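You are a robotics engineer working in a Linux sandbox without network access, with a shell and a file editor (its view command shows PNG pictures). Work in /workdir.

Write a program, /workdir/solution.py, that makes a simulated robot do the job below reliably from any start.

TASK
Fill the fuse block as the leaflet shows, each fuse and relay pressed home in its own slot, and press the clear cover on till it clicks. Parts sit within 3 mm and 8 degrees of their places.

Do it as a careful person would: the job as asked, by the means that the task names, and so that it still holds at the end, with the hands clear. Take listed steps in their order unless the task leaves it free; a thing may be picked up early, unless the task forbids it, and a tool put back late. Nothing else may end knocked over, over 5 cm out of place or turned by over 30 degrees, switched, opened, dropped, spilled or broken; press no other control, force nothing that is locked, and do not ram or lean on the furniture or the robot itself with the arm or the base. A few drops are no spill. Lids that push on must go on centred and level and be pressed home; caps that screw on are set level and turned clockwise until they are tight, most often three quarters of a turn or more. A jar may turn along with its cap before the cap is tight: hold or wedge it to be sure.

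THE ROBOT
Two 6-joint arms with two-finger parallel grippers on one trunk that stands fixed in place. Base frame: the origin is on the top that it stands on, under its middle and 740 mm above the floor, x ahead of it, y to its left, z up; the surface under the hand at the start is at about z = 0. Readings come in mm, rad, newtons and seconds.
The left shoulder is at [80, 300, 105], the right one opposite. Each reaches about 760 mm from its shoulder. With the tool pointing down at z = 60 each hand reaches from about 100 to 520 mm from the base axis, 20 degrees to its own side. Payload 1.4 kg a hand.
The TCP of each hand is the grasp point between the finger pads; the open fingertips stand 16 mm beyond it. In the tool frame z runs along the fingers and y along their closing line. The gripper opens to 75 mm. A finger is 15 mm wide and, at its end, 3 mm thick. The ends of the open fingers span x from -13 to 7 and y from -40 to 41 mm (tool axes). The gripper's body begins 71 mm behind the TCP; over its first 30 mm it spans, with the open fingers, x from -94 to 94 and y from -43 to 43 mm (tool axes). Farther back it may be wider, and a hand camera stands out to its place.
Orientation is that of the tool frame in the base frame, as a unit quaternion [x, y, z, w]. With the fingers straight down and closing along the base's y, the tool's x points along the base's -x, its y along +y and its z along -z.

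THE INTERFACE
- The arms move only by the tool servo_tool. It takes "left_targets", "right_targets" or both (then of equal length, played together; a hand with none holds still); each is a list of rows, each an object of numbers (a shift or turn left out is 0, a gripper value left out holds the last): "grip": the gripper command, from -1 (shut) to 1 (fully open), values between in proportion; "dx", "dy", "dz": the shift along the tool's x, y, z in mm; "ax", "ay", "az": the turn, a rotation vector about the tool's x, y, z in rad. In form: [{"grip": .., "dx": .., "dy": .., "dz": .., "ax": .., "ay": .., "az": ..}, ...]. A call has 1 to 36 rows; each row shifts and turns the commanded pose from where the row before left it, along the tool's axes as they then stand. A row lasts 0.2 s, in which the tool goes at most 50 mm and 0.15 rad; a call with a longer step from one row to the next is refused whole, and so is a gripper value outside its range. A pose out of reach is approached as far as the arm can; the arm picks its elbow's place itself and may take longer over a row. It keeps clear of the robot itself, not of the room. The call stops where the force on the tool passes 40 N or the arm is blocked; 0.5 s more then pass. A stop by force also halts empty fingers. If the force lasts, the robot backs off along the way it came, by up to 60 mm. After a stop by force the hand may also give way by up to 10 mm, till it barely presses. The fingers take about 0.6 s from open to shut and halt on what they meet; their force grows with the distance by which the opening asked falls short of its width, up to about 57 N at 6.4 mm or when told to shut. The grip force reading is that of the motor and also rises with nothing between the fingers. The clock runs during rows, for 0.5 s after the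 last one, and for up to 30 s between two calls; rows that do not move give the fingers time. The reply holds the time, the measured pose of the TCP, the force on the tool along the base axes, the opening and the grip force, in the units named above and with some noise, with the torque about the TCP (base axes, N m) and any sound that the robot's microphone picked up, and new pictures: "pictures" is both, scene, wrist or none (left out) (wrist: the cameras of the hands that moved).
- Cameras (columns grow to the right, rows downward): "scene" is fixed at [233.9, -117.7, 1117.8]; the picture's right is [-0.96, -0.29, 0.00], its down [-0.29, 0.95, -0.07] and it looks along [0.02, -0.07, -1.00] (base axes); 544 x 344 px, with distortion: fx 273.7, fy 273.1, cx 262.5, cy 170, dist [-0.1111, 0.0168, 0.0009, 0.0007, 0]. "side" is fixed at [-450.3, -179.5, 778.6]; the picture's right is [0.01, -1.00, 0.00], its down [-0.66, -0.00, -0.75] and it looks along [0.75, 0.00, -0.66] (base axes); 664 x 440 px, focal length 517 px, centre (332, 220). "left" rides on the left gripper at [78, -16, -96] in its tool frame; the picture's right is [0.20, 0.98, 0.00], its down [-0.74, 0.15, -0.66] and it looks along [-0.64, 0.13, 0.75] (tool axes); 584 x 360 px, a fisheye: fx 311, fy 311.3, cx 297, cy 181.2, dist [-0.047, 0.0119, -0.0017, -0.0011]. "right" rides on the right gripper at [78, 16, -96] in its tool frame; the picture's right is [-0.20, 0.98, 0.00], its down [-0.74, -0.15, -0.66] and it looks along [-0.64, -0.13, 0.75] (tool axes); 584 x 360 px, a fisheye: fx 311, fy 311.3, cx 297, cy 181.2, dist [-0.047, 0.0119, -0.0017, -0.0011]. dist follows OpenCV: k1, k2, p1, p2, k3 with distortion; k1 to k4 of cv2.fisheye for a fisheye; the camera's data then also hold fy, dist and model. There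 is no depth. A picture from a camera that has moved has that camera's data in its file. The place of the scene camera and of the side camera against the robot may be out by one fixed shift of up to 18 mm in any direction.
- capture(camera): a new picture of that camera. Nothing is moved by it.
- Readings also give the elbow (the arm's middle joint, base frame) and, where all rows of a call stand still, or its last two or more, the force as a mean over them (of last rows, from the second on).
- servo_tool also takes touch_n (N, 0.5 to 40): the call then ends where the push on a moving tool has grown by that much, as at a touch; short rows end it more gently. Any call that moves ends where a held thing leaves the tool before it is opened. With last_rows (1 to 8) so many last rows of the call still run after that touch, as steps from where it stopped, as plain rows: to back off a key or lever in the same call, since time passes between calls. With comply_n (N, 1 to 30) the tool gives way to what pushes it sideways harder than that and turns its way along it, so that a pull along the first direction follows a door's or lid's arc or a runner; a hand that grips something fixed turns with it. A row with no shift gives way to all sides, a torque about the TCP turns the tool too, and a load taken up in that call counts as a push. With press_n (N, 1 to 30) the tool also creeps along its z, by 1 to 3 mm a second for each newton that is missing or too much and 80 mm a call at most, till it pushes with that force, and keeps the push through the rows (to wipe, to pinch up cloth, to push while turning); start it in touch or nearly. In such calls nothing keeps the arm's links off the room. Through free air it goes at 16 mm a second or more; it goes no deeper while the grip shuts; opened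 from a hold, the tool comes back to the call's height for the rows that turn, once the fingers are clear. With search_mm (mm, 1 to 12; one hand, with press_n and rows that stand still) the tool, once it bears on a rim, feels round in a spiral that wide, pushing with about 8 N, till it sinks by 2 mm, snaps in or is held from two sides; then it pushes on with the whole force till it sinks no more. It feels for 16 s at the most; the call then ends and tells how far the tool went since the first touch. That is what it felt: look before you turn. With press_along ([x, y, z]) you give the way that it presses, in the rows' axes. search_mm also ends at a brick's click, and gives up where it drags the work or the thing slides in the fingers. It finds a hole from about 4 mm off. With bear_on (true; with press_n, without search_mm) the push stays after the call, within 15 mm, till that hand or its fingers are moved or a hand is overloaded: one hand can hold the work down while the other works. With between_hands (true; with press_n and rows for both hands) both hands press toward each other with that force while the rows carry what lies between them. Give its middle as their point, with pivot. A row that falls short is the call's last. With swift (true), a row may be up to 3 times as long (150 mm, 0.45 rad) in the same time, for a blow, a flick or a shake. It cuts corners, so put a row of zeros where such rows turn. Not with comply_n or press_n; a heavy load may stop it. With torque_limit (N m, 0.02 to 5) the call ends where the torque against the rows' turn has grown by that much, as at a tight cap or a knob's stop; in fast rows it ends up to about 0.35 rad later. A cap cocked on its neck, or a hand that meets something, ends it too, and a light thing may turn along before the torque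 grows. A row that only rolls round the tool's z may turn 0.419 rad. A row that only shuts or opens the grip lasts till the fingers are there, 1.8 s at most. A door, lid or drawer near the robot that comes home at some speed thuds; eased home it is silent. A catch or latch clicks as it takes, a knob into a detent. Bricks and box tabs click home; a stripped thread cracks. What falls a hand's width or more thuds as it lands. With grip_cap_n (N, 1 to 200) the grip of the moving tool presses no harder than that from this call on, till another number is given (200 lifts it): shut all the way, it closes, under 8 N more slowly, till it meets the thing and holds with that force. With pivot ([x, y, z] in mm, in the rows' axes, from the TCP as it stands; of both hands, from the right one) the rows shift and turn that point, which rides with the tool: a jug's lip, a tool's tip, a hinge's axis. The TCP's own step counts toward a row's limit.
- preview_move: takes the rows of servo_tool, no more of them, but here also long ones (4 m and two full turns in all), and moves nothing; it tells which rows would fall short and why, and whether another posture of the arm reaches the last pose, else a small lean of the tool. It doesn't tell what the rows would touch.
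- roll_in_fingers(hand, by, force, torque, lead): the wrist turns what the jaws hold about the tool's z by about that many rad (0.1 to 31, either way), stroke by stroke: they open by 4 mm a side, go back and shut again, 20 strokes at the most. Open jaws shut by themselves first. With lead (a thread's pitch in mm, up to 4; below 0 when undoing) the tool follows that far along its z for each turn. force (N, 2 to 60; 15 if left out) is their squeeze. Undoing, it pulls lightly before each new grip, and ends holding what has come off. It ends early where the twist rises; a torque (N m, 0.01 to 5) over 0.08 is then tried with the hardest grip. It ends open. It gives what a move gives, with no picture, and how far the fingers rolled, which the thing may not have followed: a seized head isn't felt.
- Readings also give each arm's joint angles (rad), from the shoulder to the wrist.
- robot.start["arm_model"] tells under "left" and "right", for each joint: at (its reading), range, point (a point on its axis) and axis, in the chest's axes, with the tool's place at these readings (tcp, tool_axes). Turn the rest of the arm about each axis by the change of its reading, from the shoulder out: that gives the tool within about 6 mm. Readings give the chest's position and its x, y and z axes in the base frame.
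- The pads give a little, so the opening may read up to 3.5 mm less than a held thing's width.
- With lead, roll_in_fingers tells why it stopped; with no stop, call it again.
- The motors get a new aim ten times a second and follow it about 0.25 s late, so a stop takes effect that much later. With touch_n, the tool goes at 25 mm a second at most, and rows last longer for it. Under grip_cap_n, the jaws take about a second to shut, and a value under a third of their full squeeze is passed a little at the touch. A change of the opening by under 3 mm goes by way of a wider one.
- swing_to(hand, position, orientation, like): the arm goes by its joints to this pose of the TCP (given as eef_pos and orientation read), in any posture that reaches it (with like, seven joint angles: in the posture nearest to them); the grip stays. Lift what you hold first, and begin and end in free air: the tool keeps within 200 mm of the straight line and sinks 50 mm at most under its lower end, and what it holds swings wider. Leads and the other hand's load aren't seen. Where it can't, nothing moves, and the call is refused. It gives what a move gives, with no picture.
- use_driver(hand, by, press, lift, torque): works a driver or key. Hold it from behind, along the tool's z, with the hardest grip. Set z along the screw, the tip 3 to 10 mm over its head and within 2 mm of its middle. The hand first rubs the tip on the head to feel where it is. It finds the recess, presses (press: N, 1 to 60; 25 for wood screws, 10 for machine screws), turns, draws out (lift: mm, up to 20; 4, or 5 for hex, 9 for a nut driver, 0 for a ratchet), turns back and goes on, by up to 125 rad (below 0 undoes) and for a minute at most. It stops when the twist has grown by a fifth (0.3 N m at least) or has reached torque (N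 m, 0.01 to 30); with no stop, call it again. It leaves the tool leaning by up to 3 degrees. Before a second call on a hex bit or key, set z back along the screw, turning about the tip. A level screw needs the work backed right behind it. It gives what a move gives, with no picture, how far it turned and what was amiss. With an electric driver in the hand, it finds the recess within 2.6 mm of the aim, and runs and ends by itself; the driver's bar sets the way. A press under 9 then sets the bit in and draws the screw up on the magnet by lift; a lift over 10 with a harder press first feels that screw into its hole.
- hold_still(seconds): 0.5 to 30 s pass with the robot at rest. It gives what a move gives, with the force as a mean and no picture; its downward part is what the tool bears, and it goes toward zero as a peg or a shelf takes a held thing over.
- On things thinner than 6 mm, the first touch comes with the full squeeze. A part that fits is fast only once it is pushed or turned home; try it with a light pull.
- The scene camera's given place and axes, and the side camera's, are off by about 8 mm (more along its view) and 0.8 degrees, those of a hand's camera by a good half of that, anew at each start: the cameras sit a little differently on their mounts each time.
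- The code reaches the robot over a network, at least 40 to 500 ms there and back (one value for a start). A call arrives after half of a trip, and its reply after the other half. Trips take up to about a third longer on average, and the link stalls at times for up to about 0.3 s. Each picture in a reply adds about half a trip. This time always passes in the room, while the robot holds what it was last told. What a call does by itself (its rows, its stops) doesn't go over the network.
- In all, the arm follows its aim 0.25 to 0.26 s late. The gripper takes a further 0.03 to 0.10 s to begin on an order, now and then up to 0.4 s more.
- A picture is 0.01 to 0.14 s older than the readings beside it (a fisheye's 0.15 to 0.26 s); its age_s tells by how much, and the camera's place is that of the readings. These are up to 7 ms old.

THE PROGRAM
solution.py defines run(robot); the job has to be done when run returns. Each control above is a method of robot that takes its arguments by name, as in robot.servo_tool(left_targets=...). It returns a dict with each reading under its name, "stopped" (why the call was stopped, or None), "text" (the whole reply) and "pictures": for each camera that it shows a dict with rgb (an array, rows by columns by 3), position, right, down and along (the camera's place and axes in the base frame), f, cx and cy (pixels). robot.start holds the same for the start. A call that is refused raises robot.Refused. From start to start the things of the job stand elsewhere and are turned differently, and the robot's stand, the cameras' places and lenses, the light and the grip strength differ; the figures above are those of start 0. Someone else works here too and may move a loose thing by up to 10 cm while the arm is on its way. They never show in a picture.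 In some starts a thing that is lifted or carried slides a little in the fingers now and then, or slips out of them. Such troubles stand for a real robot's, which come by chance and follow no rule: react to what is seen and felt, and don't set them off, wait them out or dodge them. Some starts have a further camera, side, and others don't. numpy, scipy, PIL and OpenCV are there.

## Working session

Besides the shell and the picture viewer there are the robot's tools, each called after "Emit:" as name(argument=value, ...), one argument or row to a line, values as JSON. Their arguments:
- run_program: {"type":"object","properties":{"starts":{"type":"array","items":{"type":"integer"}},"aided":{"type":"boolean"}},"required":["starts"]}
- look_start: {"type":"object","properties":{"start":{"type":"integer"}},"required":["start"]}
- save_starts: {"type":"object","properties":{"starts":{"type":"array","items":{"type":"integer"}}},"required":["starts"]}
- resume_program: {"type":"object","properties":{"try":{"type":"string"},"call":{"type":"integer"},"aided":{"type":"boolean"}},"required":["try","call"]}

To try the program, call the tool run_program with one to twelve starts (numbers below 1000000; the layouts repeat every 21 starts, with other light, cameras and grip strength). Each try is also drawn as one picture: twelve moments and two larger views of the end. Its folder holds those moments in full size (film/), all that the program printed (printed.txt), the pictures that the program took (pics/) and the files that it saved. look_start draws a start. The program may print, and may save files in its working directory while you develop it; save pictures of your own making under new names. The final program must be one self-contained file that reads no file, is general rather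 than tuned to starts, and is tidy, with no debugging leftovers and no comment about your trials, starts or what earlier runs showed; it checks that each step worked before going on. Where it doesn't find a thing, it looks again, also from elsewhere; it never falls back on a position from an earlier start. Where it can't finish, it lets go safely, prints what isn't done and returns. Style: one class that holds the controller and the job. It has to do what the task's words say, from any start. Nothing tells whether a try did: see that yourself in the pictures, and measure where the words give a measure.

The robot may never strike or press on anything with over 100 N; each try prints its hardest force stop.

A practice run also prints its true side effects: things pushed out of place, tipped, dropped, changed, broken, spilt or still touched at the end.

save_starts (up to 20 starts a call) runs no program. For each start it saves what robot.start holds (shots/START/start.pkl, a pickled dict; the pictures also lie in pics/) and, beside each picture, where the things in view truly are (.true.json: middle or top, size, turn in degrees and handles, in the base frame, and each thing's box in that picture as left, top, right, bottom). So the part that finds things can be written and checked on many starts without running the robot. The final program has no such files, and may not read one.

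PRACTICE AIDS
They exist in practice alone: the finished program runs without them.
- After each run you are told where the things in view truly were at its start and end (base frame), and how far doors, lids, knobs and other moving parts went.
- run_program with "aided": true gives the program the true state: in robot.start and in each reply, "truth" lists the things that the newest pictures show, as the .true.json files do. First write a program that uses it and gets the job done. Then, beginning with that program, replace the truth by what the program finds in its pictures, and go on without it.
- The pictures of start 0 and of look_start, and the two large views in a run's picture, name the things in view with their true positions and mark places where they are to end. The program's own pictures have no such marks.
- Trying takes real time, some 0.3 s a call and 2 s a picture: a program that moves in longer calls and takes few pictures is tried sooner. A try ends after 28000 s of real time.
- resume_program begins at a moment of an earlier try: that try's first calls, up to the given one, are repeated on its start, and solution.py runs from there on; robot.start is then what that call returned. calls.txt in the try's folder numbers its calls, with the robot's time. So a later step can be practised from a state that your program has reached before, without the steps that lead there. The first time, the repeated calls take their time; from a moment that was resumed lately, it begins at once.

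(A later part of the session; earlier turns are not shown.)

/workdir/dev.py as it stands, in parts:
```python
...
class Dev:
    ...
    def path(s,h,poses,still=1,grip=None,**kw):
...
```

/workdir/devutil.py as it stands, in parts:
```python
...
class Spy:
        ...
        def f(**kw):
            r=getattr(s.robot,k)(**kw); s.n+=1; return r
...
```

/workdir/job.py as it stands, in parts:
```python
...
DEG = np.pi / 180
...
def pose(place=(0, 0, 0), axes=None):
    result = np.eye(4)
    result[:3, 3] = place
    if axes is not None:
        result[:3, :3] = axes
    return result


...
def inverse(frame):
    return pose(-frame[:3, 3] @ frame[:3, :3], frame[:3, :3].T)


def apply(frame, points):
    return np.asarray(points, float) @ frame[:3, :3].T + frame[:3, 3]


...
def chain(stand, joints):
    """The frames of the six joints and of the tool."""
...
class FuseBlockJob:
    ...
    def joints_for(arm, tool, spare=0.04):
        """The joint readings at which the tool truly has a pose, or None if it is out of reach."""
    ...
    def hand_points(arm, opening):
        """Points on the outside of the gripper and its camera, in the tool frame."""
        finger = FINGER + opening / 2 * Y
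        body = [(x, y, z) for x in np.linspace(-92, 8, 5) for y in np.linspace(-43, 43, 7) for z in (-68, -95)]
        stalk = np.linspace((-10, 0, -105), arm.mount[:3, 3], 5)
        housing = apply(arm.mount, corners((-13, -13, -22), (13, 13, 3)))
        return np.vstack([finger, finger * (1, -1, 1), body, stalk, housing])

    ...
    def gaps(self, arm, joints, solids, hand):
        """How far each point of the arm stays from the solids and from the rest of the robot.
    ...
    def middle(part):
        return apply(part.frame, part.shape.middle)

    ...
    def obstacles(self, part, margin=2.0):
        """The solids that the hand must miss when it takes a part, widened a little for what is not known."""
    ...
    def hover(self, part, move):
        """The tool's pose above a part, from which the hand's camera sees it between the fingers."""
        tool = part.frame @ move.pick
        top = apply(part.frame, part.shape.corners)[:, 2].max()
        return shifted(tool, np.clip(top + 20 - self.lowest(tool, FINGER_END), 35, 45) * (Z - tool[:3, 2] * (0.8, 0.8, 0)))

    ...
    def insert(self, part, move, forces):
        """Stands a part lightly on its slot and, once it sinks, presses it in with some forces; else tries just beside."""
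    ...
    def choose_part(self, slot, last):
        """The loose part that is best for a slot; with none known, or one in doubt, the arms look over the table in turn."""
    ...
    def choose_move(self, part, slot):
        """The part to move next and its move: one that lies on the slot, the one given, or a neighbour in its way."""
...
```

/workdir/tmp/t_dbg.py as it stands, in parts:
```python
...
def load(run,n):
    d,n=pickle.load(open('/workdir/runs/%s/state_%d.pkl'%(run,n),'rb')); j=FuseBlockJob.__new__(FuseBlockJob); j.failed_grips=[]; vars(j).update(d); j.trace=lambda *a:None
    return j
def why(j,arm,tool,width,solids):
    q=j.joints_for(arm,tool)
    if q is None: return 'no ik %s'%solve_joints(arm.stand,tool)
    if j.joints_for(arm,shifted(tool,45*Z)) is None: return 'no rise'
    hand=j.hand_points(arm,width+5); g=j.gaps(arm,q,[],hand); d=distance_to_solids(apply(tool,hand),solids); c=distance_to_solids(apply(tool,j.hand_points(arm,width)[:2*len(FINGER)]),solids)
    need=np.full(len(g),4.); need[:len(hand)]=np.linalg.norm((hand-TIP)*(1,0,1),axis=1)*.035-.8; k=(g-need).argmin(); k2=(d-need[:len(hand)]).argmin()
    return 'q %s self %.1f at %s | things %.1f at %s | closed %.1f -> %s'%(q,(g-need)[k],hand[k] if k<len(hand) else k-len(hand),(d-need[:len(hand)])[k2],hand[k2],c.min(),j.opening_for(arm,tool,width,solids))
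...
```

Emit:
run_program(
  starts=[85,86,89,82,94,93],
  aided=true,
)

```text
start 85: the program ran to its end; ended at 1277 s after 546 calls; force stops 0; side effects: none; picture: runs/048_start85/film.png
truly, at the start (base frame, mm): red small fuse middle [188.0, 159.0, 10.0], turned 19.0 degrees; blue small fuse middle [136.0, -272.0, 10.0], turned 159.0 degrees; yellow small fuse middle [341.0, 185.0, 10.0], turned 144.0 degrees; blue small fuse middle [155.0, -121.0, 10.0], turned 144.0 degrees; red small fuse middle [132.0, 28.0, 10.0], turned 9.0 degrees; green maxi fuse middle [104.0, -107.0, 5.0], turned 39.0 degrees; orange maxi fuse middle [377.0, 120.0, 5.0], turned 39.0 degrees; green maxi fuse middle [403.0, -4.0, 5.0], turned 134.0 degrees; white cube relay middle [310.0, -540.0, 19.0], turned 36.0 degrees; grey cube relay middle [381.0, -116.0, 19.0], turned -143.0 degrees; grey cube relay middle [373.0, -306.0, 19.0], turned 18.0 degrees; clear fuse cover middle [436.0, -454.0, 33.0], turned -104.0 degrees; relay holder middle [215.0, -440.0, 9.0], turned -90.0 degrees; fuse holder middle [255.0, 100.0, 9.0], turned -90.0 degrees; leaflet middle [565.0, -78.0, 133.0], turned -91.0 degrees
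truly, at the end (base frame, mm): red small fuse middle [219.0, -240.0, 47.0], turned -90.0 degrees; blue small fuse middle [219.0, -135.0, 47.0], turned 90.0 degrees; yellow small fuse middle [219.0, -170.0, 47.0], turned 90.0 degrees; blue small fuse middle [219.0, -205.0, 47.0], turned 90.0 degrees; red small fuse middle [219.0, -100.0, 47.0], turned -90.0 degrees; green maxi fuse middle [250.0, -228.0, 49.0], turned 90.0 degrees; orange maxi fuse middle [250.0, -170.0, 48.0], turned 90.0 degrees; green maxi fuse middle [250.0, -112.0, 48.0], turned 90.0 degrees; white cube relay middle [295.0, -112.0, 52.0], turned -90.0 degrees; grey cube relay middle [295.0, -229.0, 53.0], turned -90.0 degrees; grey cube relay middle [295.0, -170.0, 52.0], turned -90.0 degrees; clear fuse cover middle [260.0, -170.0, 66.0], turned 90.0 degrees; relay holder middle [215.0, -440.0, 9.0], turned -90.0 degrees
blue small: the arm was stopped on its way
All parts are home and the cover is on.

start 86: the program ran to its end; ended at 1013 s after 483 calls; force stops 0; side effects: none; picture: runs/048_start86/film.png
truly, at the start (base frame, mm): red small fuse middle [188.0, -44.0, 10.0], turned 115.0 degrees; blue small fuse middle [462.0, -69.0, 10.0], turned 36.0 degrees; yellow small fuse middle [208.0, -186.0, 10.0], turned -161.0 degrees; blue small fuse middle [429.0, -89.0, 10.0], turned -123.0 degrees; red small fuse middle [225.0, -109.0, 7.0], turned -177.0 degrees; green maxi fuse middle [423.0, 87.0, 5.0], turned -160.0 degrees; orange maxi fuse middle [282.0, 226.0, 5.0], turned 21.0 degrees; green maxi fuse middle [395.0, 23.0, 5.0], turned -14.0 degrees; white cube relay middle [120.0, -442.0, 19.0], turned -150.0 degrees; grey cube relay middle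 [167.0, -213.0, 19.0], turned 143.0 degrees; grey cube relay middle [287.0, -623.0, 19.0], turned -152.0 degrees; clear fuse cover middle [418.0, -576.0, 33.0], turned 100.0 degrees; leaflet middle [621.0, -227.0, 133.0], turned -89.0 degrees; relay holder middle [265.0, -490.0, 9.0], turned -90.0 degrees; fuse holder middle [305.0, 50.0, 9.0], turned -90.0 degrees
truly, at the end (base frame, mm): blue small fuse middle [269.0, -185.0, 47.0], turned 90.0 degrees; red small fuse middle [269.0, -150.0, 47.0], turned 90.0 degrees; green maxi fuse middle [300.0, -278.0, 48.0], turned 90.0 degrees; orange maxi fuse middle [300.0, -220.0, 48.0], turned 90.0 degrees; green maxi fuse middle [300.0, -162.0, 49.0], turned 90.0 degrees; white cube relay middle [345.0, -162.0, 52.0], turned -90.0 degrees; grey cube relay middle [345.0, -278.0, 52.0], turned -90.0 degrees; grey cube relay middle [345.0, -220.0, 52.0], turned -90.0 degrees; clear fuse cover middle [310.0, -220.0, 66.0], turned -90.0 degrees; relay holder middle [265.0, -490.0, 9.0], turned -90.0 degrees
All parts are home and the cover is on.

start 89: the program ran to its end; ended at 1454 s after 645 calls; force stops 0; side effects: none; picture: runs/048_start89/film.png
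truly, at the start (base frame, mm): red small fuse middle [342.0, 204.0, 10.0], turned -24.0 degrees; blue small fuse middle [421.0, -264.0, 10.0], turned -115.0 degrees; yellow small fuse middle [379.0, -27.0, 10.0], turned -126.0 degrees; blue small fuse middle [348.0, 126.0, 3.0], turned 109.0 degrees; red small fuse middle [223.0, -219.0, 3.0], turned 2.0 degrees; green maxi fuse middle [454.0, 147.0, 5.0], turned 75.0 degrees; orange maxi fuse middle [264.0, -74.0, 9.0], turned 51.0 degrees; green maxi fuse middle [380.0, 65.0, 5.0], turned -136.0 degrees; white cube relay middle [175.0, -332.0, 19.0], turned -97.0 degrees; grey cube relay middle [195.0, -120.0, 19.0], turned -130.0 degrees; grey cube relay middle [371.0, -634.0, 19.0], turned -161.0 degrees; clear fuse cover middle [486.0, -483.0, 33.0], turned 112.0 degrees; leaflet middle [590.0, -120.0, 133.0], turned -95.0 degrees; relay holder middle [265.0, -490.0, 9.0], turned -90.0 degrees; fuse holder middle [282.0, 55.0, 9.0], turned -97.0 degrees
truly, at the end (base frame, mm): yellow small fuse middle [269.0, -220.0, 47.0], turned 90.0 degrees; blue small fuse middle [269.0, -185.0, 47.0], turned 90.0 degrees; red small fuse middle [269.0, -290.0, 47.0], turned 90.0 degrees; green maxi fuse middle [300.0, -162.0, 48.0], turned 90.0 degrees; orange maxi fuse middle [300.0, -220.0, 48.0], turned 90.0 degrees; green maxi fuse middle [300.0, -278.0, 48.0], turned 90.0 degrees; white cube relay middle [345.0, -162.0, 52.0], turned -90.0 degrees; grey cube relay middle [345.0, -278.0, 52.0], turned -90.0 degrees; grey cube relay middle [345.0, -220.0, 52.0], turned -89.0 degrees; clear fuse cover middle [310.0, -220.0, 66.0], turned -90.0 degrees; relay holder middle [265.0, -490.0, 9.0], turned -90.0 degrees
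yellow small: the hand does not get to its place
green maxi: it does not click home
white relay: the hand was stopped above it
All parts are home and the cover is on.

start 82: the program ran to its end; ended at 931 s after 471 calls; force stops 0; side effects: none; picture: runs/048_start82/film.png
truly, at the start (base frame, mm): red small fuse middle [400.0, -89.0, 10.0], turned -106.0 degrees; blue small fuse middle [346.0, -8.0, 10.0], turned -32.0 degrees; yellow small fuse middle [389.0, -122.0, 10.0], turned 171.0 degrees; blue small fuse middle [395.0, 0.0, 10.0], turned -96.0 degrees; red small fuse middle [187.0, 138.0, 10.0], turned -44.0 degrees; green maxi fuse middle [396.0, -263.0, 5.0], turned -119.0 degrees; orange maxi fuse middle [179.0, 46.0, 5.0], turned -132.0 degrees; green maxi fuse middle [147.0, -230.0, 5.0], turned -93.0 degrees; white cube relay middle [275.0, -322.0, 19.0], turned -173.0 degrees; grey cube relay middle [122.0, -103.0, 19.0], turned 88.0 degrees; grey cube relay middle [374.0, -226.0, 14.0], turned 37.0 degrees; clear fuse cover middle [387.0, -479.0, 33.0], turned -12.0 degrees; leaflet middle [548.0, -157.0, 133.0], turned -86.0 degrees; relay holder middle [215.0, -440.0, 9.0], turned -90.0 degrees; fuse holder middle [255.0, 100.0, 9.0], turned -90.0 degrees
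truly, at the end (base frame, mm): red small fuse middle [219.0, -240.0, 47.0], turned -90.0 degrees; blue small fuse middle [219.0, -205.0, 47.0], turned -90.0 degrees; yellow small fuse middle [219.0, -170.0, 47.0], turned 90.0 degrees; blue small fuse middle [219.0, -135.0, 47.0], turned -90.0 degrees; red small fuse middle [219.0, -100.0, 47.0], turned -90.0 degrees; green maxi fuse middle [250.0, -112.0, 48.0], turned 90.0 degrees; orange maxi fuse middle [250.0, -170.0, 48.0], turned 90.0 degrees; green maxi fuse middle [250.0, -228.0, 48.0], turned 90.0 degrees; white cube relay middle [295.0, -112.0, 52.0], turned -90.0 degrees; grey cube relay middle [295.0, -228.0, 52.0], turned -90.0 degrees; grey cube relay middle [295.0, -170.0, 52.0], turned -90.0 degrees; clear fuse cover middle [260.0, -170.0, 66.0], turned 90.0 degrees; relay holder middle [215.0, -440.0, 9.0], turned -90.0 degrees
All parts are home and the cover is on.

start 94: the program ran to its end; ended at 939 s after 440 calls; force stops 0; side effects: none; picture: runs/048_start94/film.png
truly, at the start (base frame, mm): red small fuse middle [175.0, 104.0, 10.0], turned -43.0 degrees; blue small fuse middle [375.0, -5.0, 10.0], turned -67.0 degrees; yellow small fuse middle [156.0, -106.0, 10.0], turned -125.0 degrees; blue small fuse middle [93.0, -99.0, 10.0], turned -39.0 degrees; red small fuse middle [283.0, 1.0, 10.0], turned 143.0 degrees; green maxi fuse middle [387.0, -65.0, 5.0], turned -149.0 degrees; orange maxi fuse middle [264.0, -371.0, 5.0], turned -163.0 degrees; green maxi fuse middle [111.0, -51.0, 5.0], turned 40.0 degrees; white cube relay middle [281.0, -301.0, 19.0], turned 118.0 degrees; grey cube relay middle [574.0, -218.0, 19.0], turned -126.0 degrees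; grey cube relay middle [417.0, -430.0, 19.0], turned -123.0 degrees; clear fuse cover middle [645.0, -380.0, 33.0], turned 131.0 degrees; relay holder middle [534.0, -442.0, 9.0], turned -45.0 degrees; leaflet middle [564.0, -21.0, 133.0], turned -45.0 degrees; fuse holder middle [180.0, -32.0, 9.0], turned -45.0 degrees
truly, at the end (base frame, mm): red small fuse middle [296.0, -199.0, 47.0], turned -45.0 degrees; blue small fuse middle [321.0, -224.0, 47.0], turned -45.0 degrees; yellow small fuse middle [346.0, -248.0, 47.0], turned 135.0 degrees; blue small fuse middle [370.0, -273.0, 47.0], turned -45.0 degrees; red small fuse middle [395.0, -298.0, 47.0], turned 135.0 degrees; green maxi fuse middle [327.0, -185.0, 49.0], turned 135.0 degrees; orange maxi fuse middle [368.0, -226.0, 48.0], turned 135.0 degrees; green maxi fuse middle [409.0, -267.0, 49.0], turned 135.0 degrees; white cube relay middle [359.0, -154.0, 52.0], turned -45.0 degrees; grey cube relay middle [399.0, -195.0, 53.0], turned -45.0 degrees; grey cube relay middle [441.0, -235.0, 52.0], turned -45.0 degrees; clear fuse cover middle [375.0, -219.0, 66.0], turned 135.0 degrees; pin holder middle [-336.0, 647.0, 10.0], turned -45.0 degrees
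black cover: it does not lie as thought
All parts are home and the cover is on.

start 93: the program ran to its end; ended at 1135 s after 544 calls; force stops 0; side effects: none; picture: runs/048_start93/film.png
truly, at the start (base frame, mm): red small fuse middle [221.0, 27.0, 10.0], turned -112.0 degrees; blue small fuse middle [293.0, -303.0, 10.0], turned 40.0 degrees; yellow small fuse middle [443.0, -140.0, 10.0], turned -155.0 degrees; blue small fuse middle [150.0, -164.0, 10.0], turned -100.0 degrees; red small fuse middle [105.0, 111.0, 10.0], turned 89.0 degrees; green maxi fuse middle [101.0, -79.0, 5.0], turned 133.0 degrees; orange maxi fuse middle [307.0, -73.0, 8.0], turned 7.0 degrees; green maxi fuse middle [321.0, -16.0, 5.0], turned -8.0 degrees; white cube relay middle [292.0, -491.0, 19.0], turned -120.0 degrees; grey cube relay middle [539.0, -229.0, 19.0], turned 158.0 degrees; grey cube relay middle [440.0, -498.0, 19.0], turned -105.0 degrees; clear fuse cover middle [650.0, -348.0, 33.0], turned -44.0 degrees; relay holder middle [534.0, -442.0, 9.0], turned -45.0 degrees; fuse holder middle [180.0, -32.0, 9.0], turned -45.0 degrees; leaflet middle [535.0, 15.0, 133.0], turned -42.0 degrees
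truly, at the end (base frame, mm): red small fuse middle [395.0, -298.0, 47.0], turned -45.0 degrees; blue small fuse middle [371.0, -273.0, 47.0], turned 135.0 degrees; yellow small fuse middle [346.0, -248.0, 47.0], turned 135.0 degrees; blue small fuse middle [321.0, -224.0, 47.0], turned -45.0 degrees; red small fuse middle [296.0, -199.0, 48.0], turned 135.0 degrees; green maxi fuse middle [409.0, -267.0, 48.0], turned 135.0 degrees; orange maxi fuse middle [368.0, -226.0, 49.0], turned 135.0 degrees; green maxi fuse middle [327.0, -185.0, 48.0], turned 135.0 degrees; white cube relay middle [358.0, -154.0, 52.0], turned -45.0 degrees; grey cube relay middle [400.0, -194.0, 52.0], turned -45.0 degrees; grey cube relay middle [441.0, -235.0, 52.0], turned -45.0 degrees; clear fuse cover middle [375.0, -219.0, 66.0], turned -45.0 degrees
All parts are home and the cover is on.
```

```bash
cd /workdir; for s in 85 89 94; do echo == $s; grep -B6 -A2 RECOVER runs/048_start$s/out.txt | cut -c1-230; done; echo; grep -c HOME$ runs/048_start86/out.txt; grep -E "snap|check" runs/048_start86/out.txt | cut -c1-100
```

```text
== 85
      ! 153 405  ['heard: snap'] w 17.70
   HOME 410
MOVE n 156 t 410 blue small at [ 102. -124.  -31.] right  y 5 5 open 19.10 19.10 HOME [-35. -41.   0.]
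      confirm 0.93 0.82 0.20 0.00 [ 0.41  0.43 -0.01  0.01  0.01  1.47]
       T-me [-0.7  0.1  0.5] yaw 159.0 tilt 0 (me 0)
      ! 160 419  ["right hand out of reach, approached as far as the arm can: row 1 (row 1: the arm would meet the robot's body; short by 10.0 mm and 0.035 rad)"] w 18.60
RECOVER 160 the arm was stopped on its way w 18.60 False
      ! 161 420  ["right hand out of reach, approached as far as the arm can: row 1 (row 1: the arm would meet the robot's body; short by 8.0 mm and 0.0 rad)"] w 18.60
FIND AGAIN 161 blue small
== 89
MOVE n 185 t 474 yellow small at [-194.   68.  -31.] right  x 0 0 open 33.10 33.10 HOME [  0. -41.   0.]
      confirm 0.85 0.94 0.34 0.00 [ 0.43 -0.85 -0.08 -0.04 -0.01  0.38]
       T-me [10.4  1.3  0.9] yaw -126.0 tilt 0 (me 0)
      miss [-2.05  4.12  9.41]
      miss [ 1.11  1.35 10.34]
      miss [ 1.3   1.1  11.66]
RECOVER 191 the hand does not get to its place w 32.90 False
FIND AGAIN 192 yellow small
      worths []
--
      miss [ 2.37 -0.85 -0.34]
      miss [-0.02  0.55 -0.66]
      press 12.00 True False [0.5 0.2 2.3]
      press 20.00 True False [-1.3  1.6  7.5]
      press 28.00 True False [ 0.3 -0.5 16.1]
      press 36.00 True False [-2.   0.1 21.8]
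RECOVER 379 it does not click home w 0.20 False
FIND AGAIN 379 green maxi
      worths []
--
MOVE n 578 t 1311 white relay at [ 112. -135.  -19.] right  y 0 0 open 41.40 41.40 HOME [-58.  35.   0.]
      confirm 0.99 0.92 0.20 0.00 [ 1.04 -0.17  0.22 -0.03  0.04 -0.32]
       T-me [12.3  2.3 -0.1] yaw -97.0 tilt 0 (me 0)
      miss [ 0.92 -0.16 -3.09]
      miss [-1.21 -1.03 -1.49]
      ! 584 1324  ["right hand out of reach, approached as far as the arm can: row 3 (row 3: the arm would meet the robot's body; short by 4.0 mm and 0.0 rad)"] w 42.10
RECOVER 584 the hand was stopped above it w 42.10 False
FIND AGAIN 585 white relay
      worths []
== 94
      check 1.00 1.00
      check 1.00 1.00
      check 0.72 0.00
MOVE n 375 t 804 black cover at [305.  77.  13.] right  y 50 50 open 27.20 27.20 to [ 165. -225.    4.]
      confirm 0.01 0.60 0.06 1.00 [-0.38 -0.24  0.06  0.11 -0.06  0.07]
       T-me [-12.   -5.7  -0.2] yaw 131.0 tilt 0 (me 0)
RECOVER 378 it does not lie as thought w 27.60 False
FIND AGAIN 378 black cover
      scan 0.74

0
      ! 96 273  ['heard: snap'] w 17.80
      ! 118 312  ['heard: snap'] w 17.70
      ! 164 408  ['heard: snap'] w 17.50
      ! 190 454  ['heard: snap'] w 17.90
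      ! 213 494  ['heard: snap'] w 17.80
      ! 250 562  ['heard: snap'] w 17.70
      ! 298 650  ['heard: snap'] w 0.10
      ! 345 741  ['heard: snap'] w 0.10
      ! 389 825  ['heard: snap'] w 0.10
      ! 409 862  ['heard: snap'] w 26.90
      ! 432 909  ['heard: snap'] w 27.10
      ! 455 955  ['heard: snap'] w 27.10
      check 1.00 1.00
      check 1.00 1.00
      check 1.00 1.00
      check 1.00 1.00
      check 1.00 1.00
      check 0.87 1.00
      check 1.00 1.00
      check 0.83 1.00
      check 1.00 1.00
      check 0.98 1.00
      check 0.89 1.00
      ! 477 1000  ['heard: snap'] w 13.50
```

View /workdir/runs/048_start86/film.png

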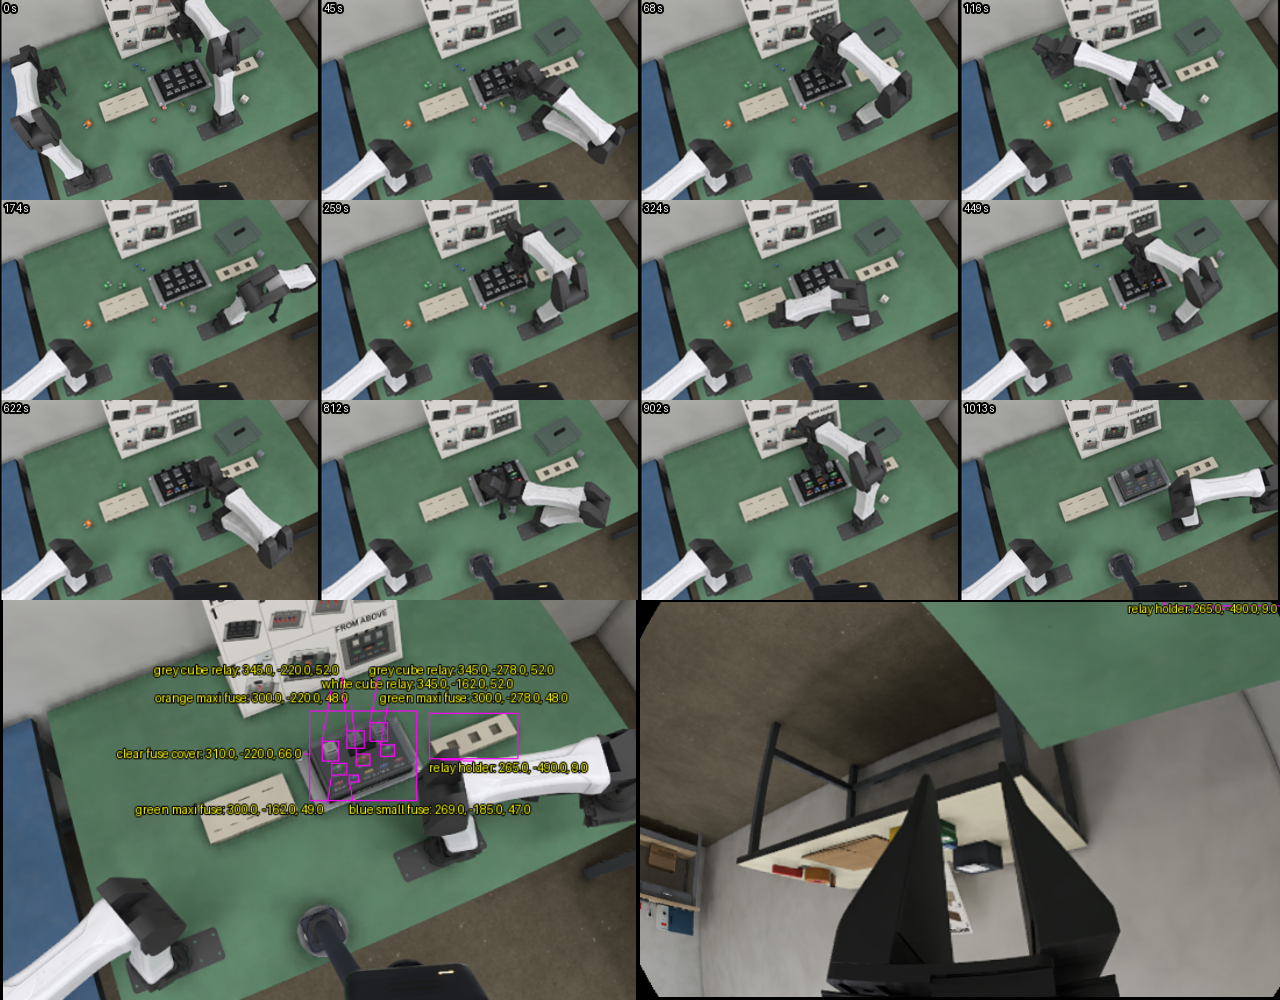

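```bash
cd /workdir; f=runs/048_start89/out.txt; n=$(grep -n "MOVE n 185" $f | cut -d: -f1); sed -n "$((n-2)),$((n+32))p" $f | cut -c1-200; echo ...; n=$(grep -n "RECOVER 379" $f | cut -d: -f1); sed -n "$((n-38)),$((n+25))p" $f | cut -c1-200
```

```text
      press 20.00 True True [-2.1 -0.8 16.7]
   HOME 474
MOVE n 185 t 474 yellow small at [-194.   68.  -31.] right  x 0 0 open 33.10 33.10 HOME [  0. -41.   0.]
      confirm 0.85 0.94 0.34 0.00 [ 0.43 -0.85 -0.08 -0.04 -0.01  0.38]
       T-me [10.4  1.3  0.9] yaw -126.0 tilt 0 (me 0)
      miss [-2.05  4.12  9.41]
      miss [ 1.11  1.35 10.34]
      miss [ 1.3   1.1  11.66]
RECOVER 191 the hand does not get to its place w 32.90 False
FIND AGAIN 192 yellow small
      worths []
      worths [1.33]
      worths [1.33 1.25]
      resolve small yellow True [ 1.11  0.4   0.81 -1.52  0.91  0.    0.18  0.97] True
   parts rw[112, -135] rg[-100, -114] rg[414, 61] mg[-366, 149]/90 mg[-291, 66]/90 mo[-142, -40]/78 sb[-348, 41]/90 sy[-194, 68] cb[264, 176]
MOVE n 199 t 504 yellow small at [-194.   68.  -31.] right  x 0 0 open 33.10 33.10 HOME [  0. -41.   0.]
      confirm 0.86 0.79 0.09 0.00 [ 0.1  -1.41 -0.09  0.03 -0.02 -0.11]
       T-me [9.4 2.4 0.7] yaw -126.0 tilt 0 (me 0)
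      miss [0.15 0.03 2.87]
      miss [ 0.62 -0.4  -0.12]
      closed 17.60 [-0.03 -0.42 -0.47]
      held False 22 moved [-0.19  0.15 -0.01] [ 0.03 -0.2  -0.1 ] [0.74 0.66] w 17.60 T-me [11.2  1.4 -0.5] yaw 91.0 tilt 0 (me 1)
      miss [-1.14 -1.07  0.29]
      miss [ 0.64 -0.04 -0.24]
      held True 18 moved [-0.07 -0.26  0.05] [ 0.17 -0.18 -0.11] [0.76 0.78] w 17.60 T-me [11.   1.8 -0. ] yaw 90.0 tilt 1 (me 0)
      note [ 0.    0.    0.28 -0.37 -0.01 18.  ] False T-me [11.   1.8 -0. ] yaw 90.0 tilt 1 (me 0)
      ! 215 540  ['heard: snap'] w 17.60
      press 12.00 True True [-0.6  1.2 10.6]
   HOME 546
MOVE n 242 t 618 blue small at [-348.   41.  -42.] left  x 5 5 open 24.10 33.10 to [-321. -197.  -41.]
      confirm 0.93 0.82 0.51 0.00 [ 0.94 -0.04  2.19 -0.    0.58  0.02]
       T-me [7.8 0.2 0.6] yaw 109.0 tilt 90 (me 90)
      miss [-1.2  -0.66  1.9 ]
      miss [-0.49  0.61  1.35]
      closed 17.90 [-0.   -0.04 -0.05]
...
      miss [ 0.3   0.47 -0.62]
      ! 312 780  ['heard: snap'] w 0.00
      press 12.00 True True [-2.7 -0.5 11.4]
   HOME 784
MOVE n 314 t 784 green maxi at [-366.  149.  -40.] right  z 40 40 open 48.30 48.30 to [-10.  30.   4.]
      confirm 0.67 0.67 0.93 0.56 [ 0.24 -0.88  0.4  -0.03 -0.51 -0.07]
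       T-me [10.   2.4  1.5] yaw 75.0 tilt 90 (me 90)
      miss [0.1  0.59 1.13]
      closed 32.50 [1.11 1.25 0.15]
MOVE n 326 t 813 green maxi at [-1. 36.  4.] right  x 40 50 open 43.20 43.20 HOME [ 58. -10.   0.]
      confirm 0.20 0.66 0.61 0.00 [-0.46  0.01 -2.34 -0.01 -0.56  0.01]
       T-me [12.5  0.3  0.5] yaw 15.0 tilt 90 (me 90)
      miss [-0.71 -0.93  0.49]
      closed 28.10 [-0.67  0.81  1.11]
      held True 13 moved [-2.54 -0.48 -0.89] [ 0.51  0.29 -0.61] [0.68 0.74] w 28.10 T-me [11.7  2.   1.9] yaw 16.0 tilt 95 (me 91)
      held False 13 moved [ 0.05  0.   -0.11] [ 0.29  0.2  -0.37] [0.92 0.63] w 28.10 T-me [10.2  2.9  0.2] yaw 89.0 tilt 3 (me 0)
      miss [-0.64 -0.87 -0.15]
      miss [0.68 0.12 0.98]
      note [ 0.    0.    0.45  2.36 -1.32 10.  ] False T-me [10.6  2.4  0.1] yaw 89.0 tilt 3 (me 1)
      miss [ 0.34 -0.38 -0.  ]
      note [ 0.    0.    0.12  1.65 -0.9  11.  ] False T-me [10.2  2.1 -0.2] yaw 90.0 tilt 3 (me 1)
      press 12.00 False False [ 1.7 -1.4  1.8]
      note [-0.38  1.54 -0.99 11.  ] False T-me [11.1  2.6  0.3] yaw 90.0 tilt 2 (me 1)
      ! 352 863  ["right hand out of reach, approached as far as the arm can: row 3 (row 3: the arm would meet the robot's body; short by 3.0 mm and 0.0 rad)"] w 28.00
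      miss [ 3.1  -0.24  1.56]
      miss [ 0.14 -0.05 -0.3 ]
      note [ 0.   -0.5  -0.3   1.16 -0.03 11.  ] False T-me [10.3  2.9 -0.2] yaw 90.0 tilt 3 (me 1)
      press 12.00 False False [0.1 2.  3.6]
      note [ 0.24 -0.42 -2.37  0.  ] False T-me [11.3  3.4  2.1] yaw 90.0 tilt 2 (me 0)
      press 20.00 False False [1.2 0.5 4.5]
      ! 367 882  ["right hand out of reach, approached as far as the arm can: row 1 (row 1: the arm would meet the robot's body; short by 6.0 mm and 0.0 rad)"] w 42.90
      ! 369 885  ["right hand out of reach, approached as far as the arm can: row 1 (row 1: the arm would meet the robot's body; short by 15.0 mm and 0.035 rad)"] w 0.20
      miss [ 2.37 -0.85 -0.34]
      miss [-0.02  0.55 -0.66]
      press 12.00 True False [0.5 0.2 2.3]
      press 20.00 True False [-1.3  1.6  7.5]
      press 28.00 True False [ 0.3 -0.5 16.1]
      press 36.00 True False [-2.   0.1 21.8]
RECOVER 379 it does not click home w 0.20 False
FIND AGAIN 379 green maxi
      worths []
      worths [1.4]
      worths [1.44 1.4 ]
      resolve maxi green True [ 1.17  0.73  0.77 -0.14  0.74  0.8   0.89  0.29] True
   parts rw[112, -135] rg[-100, -114] rg[414, 61] mg[65, 2]/90 mg[-291, 66]/90 mo[-142, -40]/78 cb[264, 176]
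MOVE n 386 t 920 green maxi at [65.  2.  4.] right  x 0 0 open 43.20 43.20 to [-10.  28.   4.]
      confirm 0.83 0.76 0.91 0.00 [-0.64 -0.04  0.48 -0.01 -0.39  0.03]
       T-me [11.2  2.1  0.6] yaw 86.0 tilt 90 (me 90)
      miss [-3.41  2.6   1.26]
      miss [-1.36  0.17 -0.06]
      closed 28.20 [-0.12 -0.24  0.04]
MOVE n 399 t 948 green maxi at [ 1. 32.  4.] right  x 40 50 open 43.20 43.20 HOME [-58. -10.   0.]
      confirm -0.01 0.54 0.93 0.00 [-0.72 -0.06  0.38  0.03 -0.67  0.02]
       T-me [11.8  2.7  0.6] yaw 26.0 tilt 90 (me 90)
      miss [-1.87  0.28  0.55]
      miss [-0.14 -0.26  1.27]
      closed 27.80 [-0.51  0.69  0.06]
      held True 10 moved [ 0.17 -0.06  0.3 ] [-0.02  0.17 -0.02] [0.56 0.94] w 27.80 T-me [11.4  1.5  1.1] yaw 25.0 tilt 90 (me 91)
      held False 21 moved [-0.12  0.08  0.43] [-0.    0.16 -0.02] [0.89 0.78] w 27.80 T-me [9.5 1.9 0.1] yaw 90.0 tilt 1 (me 1)
      miss [-0.56  0.49 -1.05]
      note [ 0.    0.   -0.34  0.58 -2.45 14.  ] False T-me [10.2  1.6  0.3] yaw 90.0 tilt 1 (me 0)
      press 12.00 True False [3.1 0.7 8.2]
      note [ 0.39  0.54 -7.1  13.  ] False T-me [11.1  0.6  0.5] yaw 90.0 tilt 0 (me 0)
      press 20.00 False False [2.3 0.9 1.5]
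```

```bash
cd /workdir; grep -E "^ *(18[2-9]|19[0-3]|20[0-4])\b" runs/048_start89/calls.txt | cut -c1-260; ls runs/048_start89/ | tr '\n' ' ' | cut -c1-600; ls runs/048_start89/film; cat tmp/t_dbg.py | head -3; grep -n "class Spy" -A22 devutil.py
```

```text
182 468.7 s servo_tool
183 470.3 s servo_tool
184 471.8 s servo_tool
185 473.7 s servo_tool
186 475.0 s servo_tool
187 479.0 s servo_tool
188 480.1 s servo_tool
189 482.7 s servo_tool
190 485.0 s servo_tool
191 487.2 s servo_tool
192 489.1 s servo_tool
193 490.7 s servo_tool
200 506.5 s servo_tool
201 509.0 s servo_tool
202 510.0 s servo_tool
203 512.4 s servo_tool
204 514.7 s servo_tool
calls.txt film film.png log.pkl m0.png m1.png out.txt pics printed.txt solution.py state_100.pkl state_113.pkl state_143.pkl state_162.pkl state_185.pkl state_199.pkl state_219.pkl state_263.pkl state_279.pkl state_314.pkl state_326.pkl state_386.pkl state_399.pkl state_432.pkl state_446.pkl state_481.pkl state_500.pkl state_533.pkl state_555.pkl state_578.pkl state_592.pkl state_618.pkl state_81.pkl 
00_0s.png
01_42s.png
02_102s.png
03_153s.png
04_230s.png
05_360s.png
06_497s.png
07_769s.png
08_902s.png
09_1057s.png
10_1304s.png
11_1454s.png
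import sys; sys.path.insert(0,'/workdir')
from devutil import *
def load(run,n):
35:class Spy:
36-    """counts calls, logs replies"""
37-    def __init__(s,robot,n=0): s.robot=robot; s.start=robot.start; s.n=n; s.Refused=robot.Refused; s.log=[]
38-    def __getattr__(s,k):
39-        def f(**kw):
40-            r=getattr(s.robot,k)(**kw); s.n+=1; return r
41-        return f
42-def dump(j,name):
43-    r=j.robot; j.robot=None; rep=j.reply; j.reply={k:v for k,v in rep.items() if k!='pictures'}
44-    for a in j.arms:
45-        for v in a.sightings: v.paints={}; v.maps={}
46-    pickle.dump((vars(j),r.n),open(name,'wb')); j.robot=r; j.reply=rep
47-def restore(robot,name,cls=None):
48-    d,n=pickle.load(open(name,'rb')); cls=cls or FuseBlockJob; j=cls.__new__(cls); vars(j).update(d); j.robot=Spy(robot,n); return j
49-def load_truth(j,T,M):
50-    j.parts=[]; j.holders=[]
51-    for t in T:
52-        n=t['name']; R=turn(Z*t['yaw']*DEG)@turn(X*t['tilt']*DEG)
53-        if n in('fuse holder','relay holder'):
54-            j.holders.append(Record(frame=M@pose((*t['centre'][:2],0),R),shape=make_shape([box(HOLDERS[n[0]=='r'])]))); continue
55-        if n=='leaflet' or 'holder' in n or not ('fuse' in n or 'relay' in n): continue
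56-        colour,kind=n.split()[:2]; kind={'cube':'relay','fuse':'cover'}.get(kind,kind); S=SHAPES[kind]; cm=(S.corners.min(0)+S.corners.max(0))/2
57-        f=pose(np.array(t['centre'])-R@cm,R); low=apply(f,S.corners)[:,2].min(); f[2,3]-=low-min((0,10,18),key=lambda z:abs(z-low)) if min(abs(low-z) for z in (0,10,18))<1.5 else 0
```

```bash
cd /workdir; cat > solution.py <<'EOF'
import numpy as np, cv2
def run(robot):
    r=robot.start
    print(r['text'][:900])
    for c in ('scene','side','right'):
        try:
            p=robot.capture(camera=c)['pictures'][c]; cv2.imwrite('x_%s.png'%c,p['rgb'][...,::-1])
        except Exception as e: print(c,e)
EOF
cat > tmp/t_d2.py <<'EOF'
import sys; sys.path.insert(0,'/workdir/tmp')
from t_dbg import *
for n in (185,199):
    j=load('048_start89',n); a=j.worker
    print(a.lag/DEG,a.adrift,j.shyness,len(j.failed_grips), a.command-a.joints)
    p=[p for p in j.parts if p.colour=='yellow'][0]
    q,m=j.choose_move(p,j.slots[2]); t=p.frame@m.pick
    print(t, j.joints_for(a,t), why(j,a,t,m.width,j.obstacles(p)))
    print(j.leaflet[:3,3], j.helper.command)
EOF
python3 tmp/t_d2.py
```

```text
[ 1.58  2.29 -2.29  2.29  2.29  1.13] False 0 0 [ 0.04  0.06 -0.07  0.06  0.04  0.03]
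[[ -0.81   0.58  -0.   368.5 ]
 [  0.58   0.81  -0.   -28.78]
 [  0.    -0.    -1.    24.86]
 [  0.     0.     0.     1.  ]] [ 0.62  0.63  1.38  1.08 -0.02  1.26] q [ 0.62  0.63  1.38  1.08 -0.02  1.26] self 196.3 at 8 | things 9.4 at [-7.5  15.05 16.  ] | closed 8.9 -> 33.1
[ 485.15 -115.06    0.  ] [ 1.95 -0.4   1.7   1.3   0.    0.  ]
[-0.4  -0.15  0.35 -0.2  -0.3  -0.4 ] False 0 1 [ 0.01  0.    0.01  0.   -0.   -0.  ]
[[  0.81  -0.58  -0.   367.6 ]
 [ -0.58  -0.81  -0.   -28.04]
 [ -0.     0.    -1.    25.  ]
 [  0.     0.     0.     1.  ]] [ 0.83  0.55  1.5   1.04 -0.02 -1.68] q [ 0.83  0.55  1.5   1.04 -0.02 -1.68] self 158.1 at 0 | things 9.5 at [ -7.5  -15.05  16.  ] | closed 9.0 -> 33.1
[ 485.15 -115.06    0.  ] [ 1.95 -0.4   1.7   1.3   0.    0.  ]
```

Emit:
resume_program(
  try="048_start89",
  call=191,
  aided=true,
)

```text
start 89: the program ran to its end; ended at 489 s after 3 calls; force stops 0; side effects: none; picture: runs/049_start89/film.png
truly, at the start (base frame, mm): red small fuse middle [342.0, 204.0, 10.0], turned -24.0 degrees; blue small fuse middle [421.0, -264.0, 10.0], turned -115.0 degrees; yellow small fuse middle [379.0, -27.0, 10.0], turned -126.0 degrees; blue small fuse middle [348.0, 126.0, 3.0], turned 109.0 degrees; red small fuse middle [223.0, -219.0, 3.0], turned 2.0 degrees; green maxi fuse middle [454.0, 147.0, 5.0], turned 75.0 degrees; orange maxi fuse middle [264.0, -74.0, 9.0], turned 51.0 degrees; green maxi fuse middle [380.0, 65.0, 5.0], turned -136.0 degrees; white cube relay middle [175.0, -332.0, 19.0], turned -97.0 degrees; grey cube relay middle [195.0, -120.0, 19.0], turned -130.0 degrees; grey cube relay middle [371.0, -634.0, 19.0], turned -161.0 degrees; clear fuse cover middle [486.0,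 -483.0, 33.0], turned 112.0 degrees; leaflet middle [590.0, -120.0, 133.0], turned -95.0 degrees; relay holder middle [265.0, -490.0, 9.0], turned -90.0 degrees; fuse holder middle [282.0, 55.0, 9.0], turned -97.0 degrees
truly, at the end (base frame, mm): red small fuse middle [269.0, -150.0, 47.0], turned -90.0 degrees; blue small fuse middle [269.0, -255.0, 47.0], turned -90.0 degrees; yellow small fuse middle [379.0, -27.0, 10.0], turned -126.0 degrees; blue small fuse middle [348.0, 126.0, 3.0], turned 109.0 degrees; red small fuse middle [269.0, -290.0, 47.0], turned 90.0 degrees; green maxi fuse middle [454.0, 147.0, 5.0], turned 75.0 degrees; orange maxi fuse middle [264.0, -74.0, 9.0], turned 51.0 degrees; green maxi fuse middle [380.0, 65.0, 5.0], turned -136.0 degrees; white cube relay middle [175.0, -332.0, 19.0], turned -97.0 degrees; grey cube relay middle [195.0, -120.0, 19.0], turned -130.0 degrees; grey cube relay middle [371.0, -634.0, 19.0], turned -161.0 degrees; clear fuse cover middle [486.0, -483.0, 33.0], turned 112.0 degrees; fuse holder middle [282.0, 55.0, 9.0], turned -97.0 degrees; leaflet middle [590.0, -120.0, 133.0], turned -95.0 degrees
t: 487.2
left_eef_pos: [-24.0, 507.4, 242.2]
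left_orientation: [0.798, -0.54, -0.222, -0.149]
left_ft_force: [-0.5, 0.3, 0.1]
left_torque: [-0.02, -0.01, -0.01]
left_width: 0.1
left_gripper_force: 36.7
left_joint angles: [-1.955, -0.401, 0.0, 1.705, 1.295, 1.571, -0.003]
left_elbow: [89.5, 222.1, 349.6]
right_eef_pos: [380.1, -19.0, 56.4]
right_orientation: [0.31, 0.95, 0.04, 0.019]
right_ft_force: [-0.9, 0.9, 1.1]
right_torque: [-0.02, 0.01, -0.02]
right_width: 33.0
right_gripper_force: 0.1
right_joint angles: [0.616, 0.586, 0.0, 1.337, 1.131, 1.555, 1.248]
right_elbow: [196.7, -204.7, 325.1]
right joints allow a turn about the tool's z of: [0.698, -3.491]
chest position: [-0.0, -0.1, 105.1]
chest axes: [[1.0, 0.0, 0.0], [0.0, 1.0, 0.0], [0.0, 0.0, 1.0]]
```

```bash
cd /workdir; f=runs/048_start89/out.txt; n=$(grep -n "MOVE n 185" $f | cut -d: -f1); m=$(grep -n "MOVE n 81 " $f | cut -d: -f1); sed -n "$((m)),$((n))p" $f | grep -v -E "T-me|worths|confirm" | cut -c1-200; cat > tmp/t_d2.py <<'EOF'
import sys,glob; sys.path.insert(0,'/workdir/tmp')
from t_dbg import *
for run in ('048_start89','048_start85','048_start94','048_start93','048_start86','048_start82'):
    ns=sorted(int(f.split('_')[-1][:-4]) for f in glob.glob('runs/%s/state_*.pkl'%run)); o=[]
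    for n in ns:
        a=load(run,n).busy; o.append('%d:%.0f/%.0f%s'%(n,1000*np.abs(a.command-a.joints).max(),1000*np.abs(a.lag).max(),'A'*a.adrift))
    print(run,' '.join(o))
EOF
python3 tmp/t_d2.py
```

```text
MOVE n 81 t 258 red small at [-424.   32.  -31.] right  x 35 35 open 33.10 33.10 HOME [-70. -41.   0.]
      miss [0.11 0.28 4.26]
      miss [ 0.59 -0.14 -0.32]
      closed 17.90 [ 0.53  1.06 -0.38]
      miss [ 0.48 -0.1  -1.2 ]
      ! 96 294  ['heard: snap'] w 17.90
      press 12.00 True True [ 0.   0.6 10.9]
   HOME 301
MOVE n 100 t 301 red small at [  3. -87. -41.] right  z 20 20 open 33.00 33.00 to [-6. 31.  3.]
      miss [-1.5  -1.3  -1.11]
      miss [ 0.52  0.58 -0.16]
      closed 18.00 [ 0.48 -0.11  0.01]
MOVE n 113 t 330 red small at [-0. 34.  3.] right  x 40 50 open 33.10 33.10 SLOT [-35. -41.   0.]
      miss [-0.68  0.09 -0.84]
      closed 17.70 [-1.84  0.08 -0.44]
      miss [-0.17 -0.18 -1.29]
      press 12.00 False False [-1.4  0.1  8.3]
      ! 136 372  ["right hand out of reach, approached as far as the arm can: row 1 (row 1: the arm can't take that pose from this posture; short by 0.0 mm and 0.07 rad)"] w 32.60
FIND AGAIN 137 red small
      resolve small red True [1.08 0.44 0.86 0.   0.77 0.   0.68 0.68] True
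   parts rw[112, -135] rg[-100, -114] rg[414, 61] mg[-366, 149]/90 mg[-291, 66]/90 mo[-142, -40]/78 sr[-36, -41] sb[-348, 41]/90 sb[44, 111] sy[-194, 68] cb[264, 176]
MOVE n 143 t 389 red small at [-36. -41.  11.] right  x 0 0 open 33.10 33.10 HOME [ 70. -41.   0.]
      miss [ 0.65 -0.23 -1.18]
      closed 17.80 [-0.11 -0.16 -0.04]
      miss [ 0.14  0.42 -3.56]
      miss [ 0.04 -0.47 -1.86]
      ! 158 423  ['heard: snap'] w 17.80
      press 12.00 True True [-0.4  0.  10.1]
   HOME 429
MOVE n 162 t 429 blue small at [ 44. 111. -31.] right  x 5 5 open 33.10 33.10 HOME [ 35. -41.   0.]
      miss [1.76 5.43 1.15]
      miss [1.47 0.82 2.71]
      miss [1.42 0.5  2.5 ]
      closed 17.90 [-0.14 -0.33 -0.49]
      miss [ 1.34 -2.76  1.18]
      miss [ 0.86 -0.08  1.35]
      press 12.00 True False [-0.1 -0.9  9.1]
      ! 182 469  ['heard: snap'] w 17.90
      press 20.00 True True [-2.1 -0.8 16.7]
   HOME 474
MOVE n 185 t 474 yellow small at [-194.   68.  -31.] right  x 0 0 open 33.10 33.10 HOME [  0. -41.   0.]
048_start89 81:15/7 100:8/13 113:10/11 143:81/11 162:63/40 185:71/40 199:7/7 219:6/7 263:8/7 279:22/7A 314:11/7 326:7/7 386:11/9 399:7/7 432:7/6 446:10/6 481:20/7A 500:5/7 533:3/7 555:13/13 578:4/28 592:6/16 618:9/7
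048_start85 89:6/7 117:5/13 136:10/12 156:8/11 178:11/11 260:6/16 280:7/12 292:5/12 322:9/10 335:9/14 365:26/14 386:5/14 398:8/14 433:12/28 473:8/15 496:8/12 523:15/14
048_start94 79:8/7 99:10/8 118:12/8 138:11/9 157:8/8 176:8/6 188:9/6 216:9/13 229:11/12 258:7/12 270:8/12 298:9/12 320:8/9 351:8/9 375:9/8 396:22/8 420:4/8
048_start93 96:13/7 117:11/10 136:19/8 155:24/9 175:23/16 195:21/10 208:18/10 240:22/11 284:12/11 313:24/11 326:34/16 356:20/12 424:18/11 444:15/16 467:25/12 494:17/24 523:25/31
048_start86 79:10/7 99:10/7 121:14/4 134:12/4 147:14/6 175:11/4 194:13/9 216:20/8 234:13/8 255:17/8 267:23/8 300:40/16A 314:10/5 347:5/11 361:6/6 391:5/6 412:5/6 435:6/8 461:20/8
048_start82 78:15/7 101:7/11 120:6/7 142:7/8 167:4/9 187:8/12 199:11/12 228:8/12 240:4/12 271:8/11 293:9/13 305:9/13 340:11/11 361:7/11 379:14/11 399:18/13 423:9/15 449:19/15
```

```bash
cd /workdir; cat > tmp/t_d2.py <<'EOF'
import sys,glob; sys.path.insert(0,'/workdir/tmp')
from t_dbg import *
def show(j,a,t,op,tag):
    q=j.joints_for(a,t,0); hand=j.hand_points(a,op)
    g=j.gaps(a,q,[],hand); k=g.argmin()
    fr=chain(pose(a.base),q); P=apply(fr[-1],hand); 
    print(tag,q,'gap %.1f'%g[k],hand[k] if k<len(hand) else k-len(hand), 'nominal rel base',(P[min(k,len(P)-1)]-a.base*(1,1,0)).round(),'tcp',(fr[-1][:3,3]-a.base*(1,1,0)).round(),'stand',(a.stand[:3,3]-a.base).round(1))
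for run,n,si in (('048_start85',156,1),('048_start89',326,7),('048_start89',578,8),('047_start64',211,1)):
    j=load(run,n); a=j.worker
    for s in j.slots: s.setbacks=0
    s=j.slots[si]; p=j.choose_part(s,None)
    if n==326: p=min([p for p in j.parts if p.kind=='maxi' and not p.home],key=lambda p:np.linalg.norm(p.frame[:3,3]-j.block[:3,3]))
    q,m=j.choose_move(p,s); print(run,n,j.shyness,p.colour,p.kind,apply(inverse(j.block),j.middle(p)).round())
    show(j,a,j.hover(p,m),m.opening,'hover'); show(j,a,p.frame@m.pick,m.opening,'pick'); show(j,a,m.target.frame@m.grip,m.release,'place')
EOF
python3 tmp/t_d2.py; grep -h "robot's body" runs/04[0-8]*/out.txt | wc -l; grep -c "robot's body" runs/04[0-8]*/out.txt | grep -v ":0"
```

```text
048_start85 156 0 blue small [ 102. -124.  -31.]
hover [ 0.03 -0.5   2.47  1.26 -0.06  0.39] gap 8.5 [  6.5  -31.88 -46.  ] nominal rel base [ 66.  -1. 108.] tcp [79. 29. 62.] stand [-0.  -0.  -1.9]
pick [ 0.04 -0.47  2.6   1.1  -0.06  0.4 ] gap 3.3 [  8. -43. -68.] nominal rel base [ 60. -12.  94.] tcp [76. 29. 27.] stand [-0.  -0.  -1.9]
place [ 0.95  0.08  2.01  1.13  0.03 -0.66] gap 87.3 [  99.26   33.82 -104.77] nominal rel base [131.  76. 175.] tcp [159. 168.  62.] stand [-0.  -0.  -1.9]
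048_start89 326 0 green maxi [-1. 36.  4.]
hover [-0.25  0.39  1.76  1.34 -0.61  0.95] gap 154.9 [  8. -43. -95.] nominal rel base [260. -10. 173.] tcp [291.  53.  96.] stand [ 0.  -0.  -4.4]
pick [-0.2   0.4   1.89  1.17 -0.63  1.01] gap 161.7 [  8. -43. -95.] nominal rel base [255.   7. 138.] tcp [286.  71.  61.] stand [ 0.  -0.  -4.4]
place [ 0.17 -0.91  2.77  0.37  0.12  0.13] gap 14.6 [  85.43    4.82 -121.58] nominal rel base [78. 30. 80.] tcp [226.  25.  74.] stand [ 0.  -0.  -4.4]
048_start89 578 0 white relay [ 112. -135.  -19.]
hover [ 0.1  -0.65  2.45  1.3  -0.01 -1.33] gap 11.8 [  6.5  43.7 -48. ] nominal rel base [ 68. -30. 122.] tcp [114. -29.  76.] stand [ 0.  -0.  -4.4]
pick [ 0.1  -0.64  2.61  1.13 -0.01 -1.32] gap 5.6 [-17.  43. -68.] nominal rel base [ 71.  -7. 101.] tcp [114. -29.  34.] stand [ 0.  -0.  -4.4]
place [ 0.58  0.24  1.78  1.07 -0.02 -0.97] gap 167.5 [  99.37   34.26 -104.53] nominal rel base [243.  42. 166.] tcp [283. 145.  67.] stand [ 0.  -0.  -4.4]
047_start64 211 0 blue small [ 102. -125.  -31.]
hover [ 0.04 -0.5   2.47  1.26 -0.06  0.38] gap 8.4 [  6.5  -31.88 -46.  ] nominal rel base [ 66.  -1. 108.] tcp [78. 29. 62.] stand [-0.   0.  -3.1]
pick [ 0.05 -0.47  2.6   1.11 -0.06  0.38] gap 3.5 [  8. -43. -68.] nominal rel base [ 60. -12.  95.] tcp [75. 30. 27.] stand [-0.   0.  -3.1]
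place [ 0.95  0.07  2.01  1.13  0.02 -0.65] gap 87.1 [  99.22   33.93 -104.41] nominal rel base [130.  76. 176.] tcp [158. 168.  63.] stand [-0.   0.  -3.1]
75
runs/040_start43/out.txt:9
runs/040_start53/out.txt:7
runs/040_start54/out.txt:9
runs/041_start56/out.txt:14
runs/045_start60/out.txt:1
runs/045_start75/out.txt:2
runs/046_start52/out.txt:2
runs/046_start63/out.txt:5
runs/046_start64/out.txt:4
runs/047_start64/out.txt:3
runs/047_start71/out.txt:9
runs/047_start76/out.txt:1
runs/048_start85/out.txt:2
runs/048_start86/out.txt:1
runs/048_start89/out.txt:6
```

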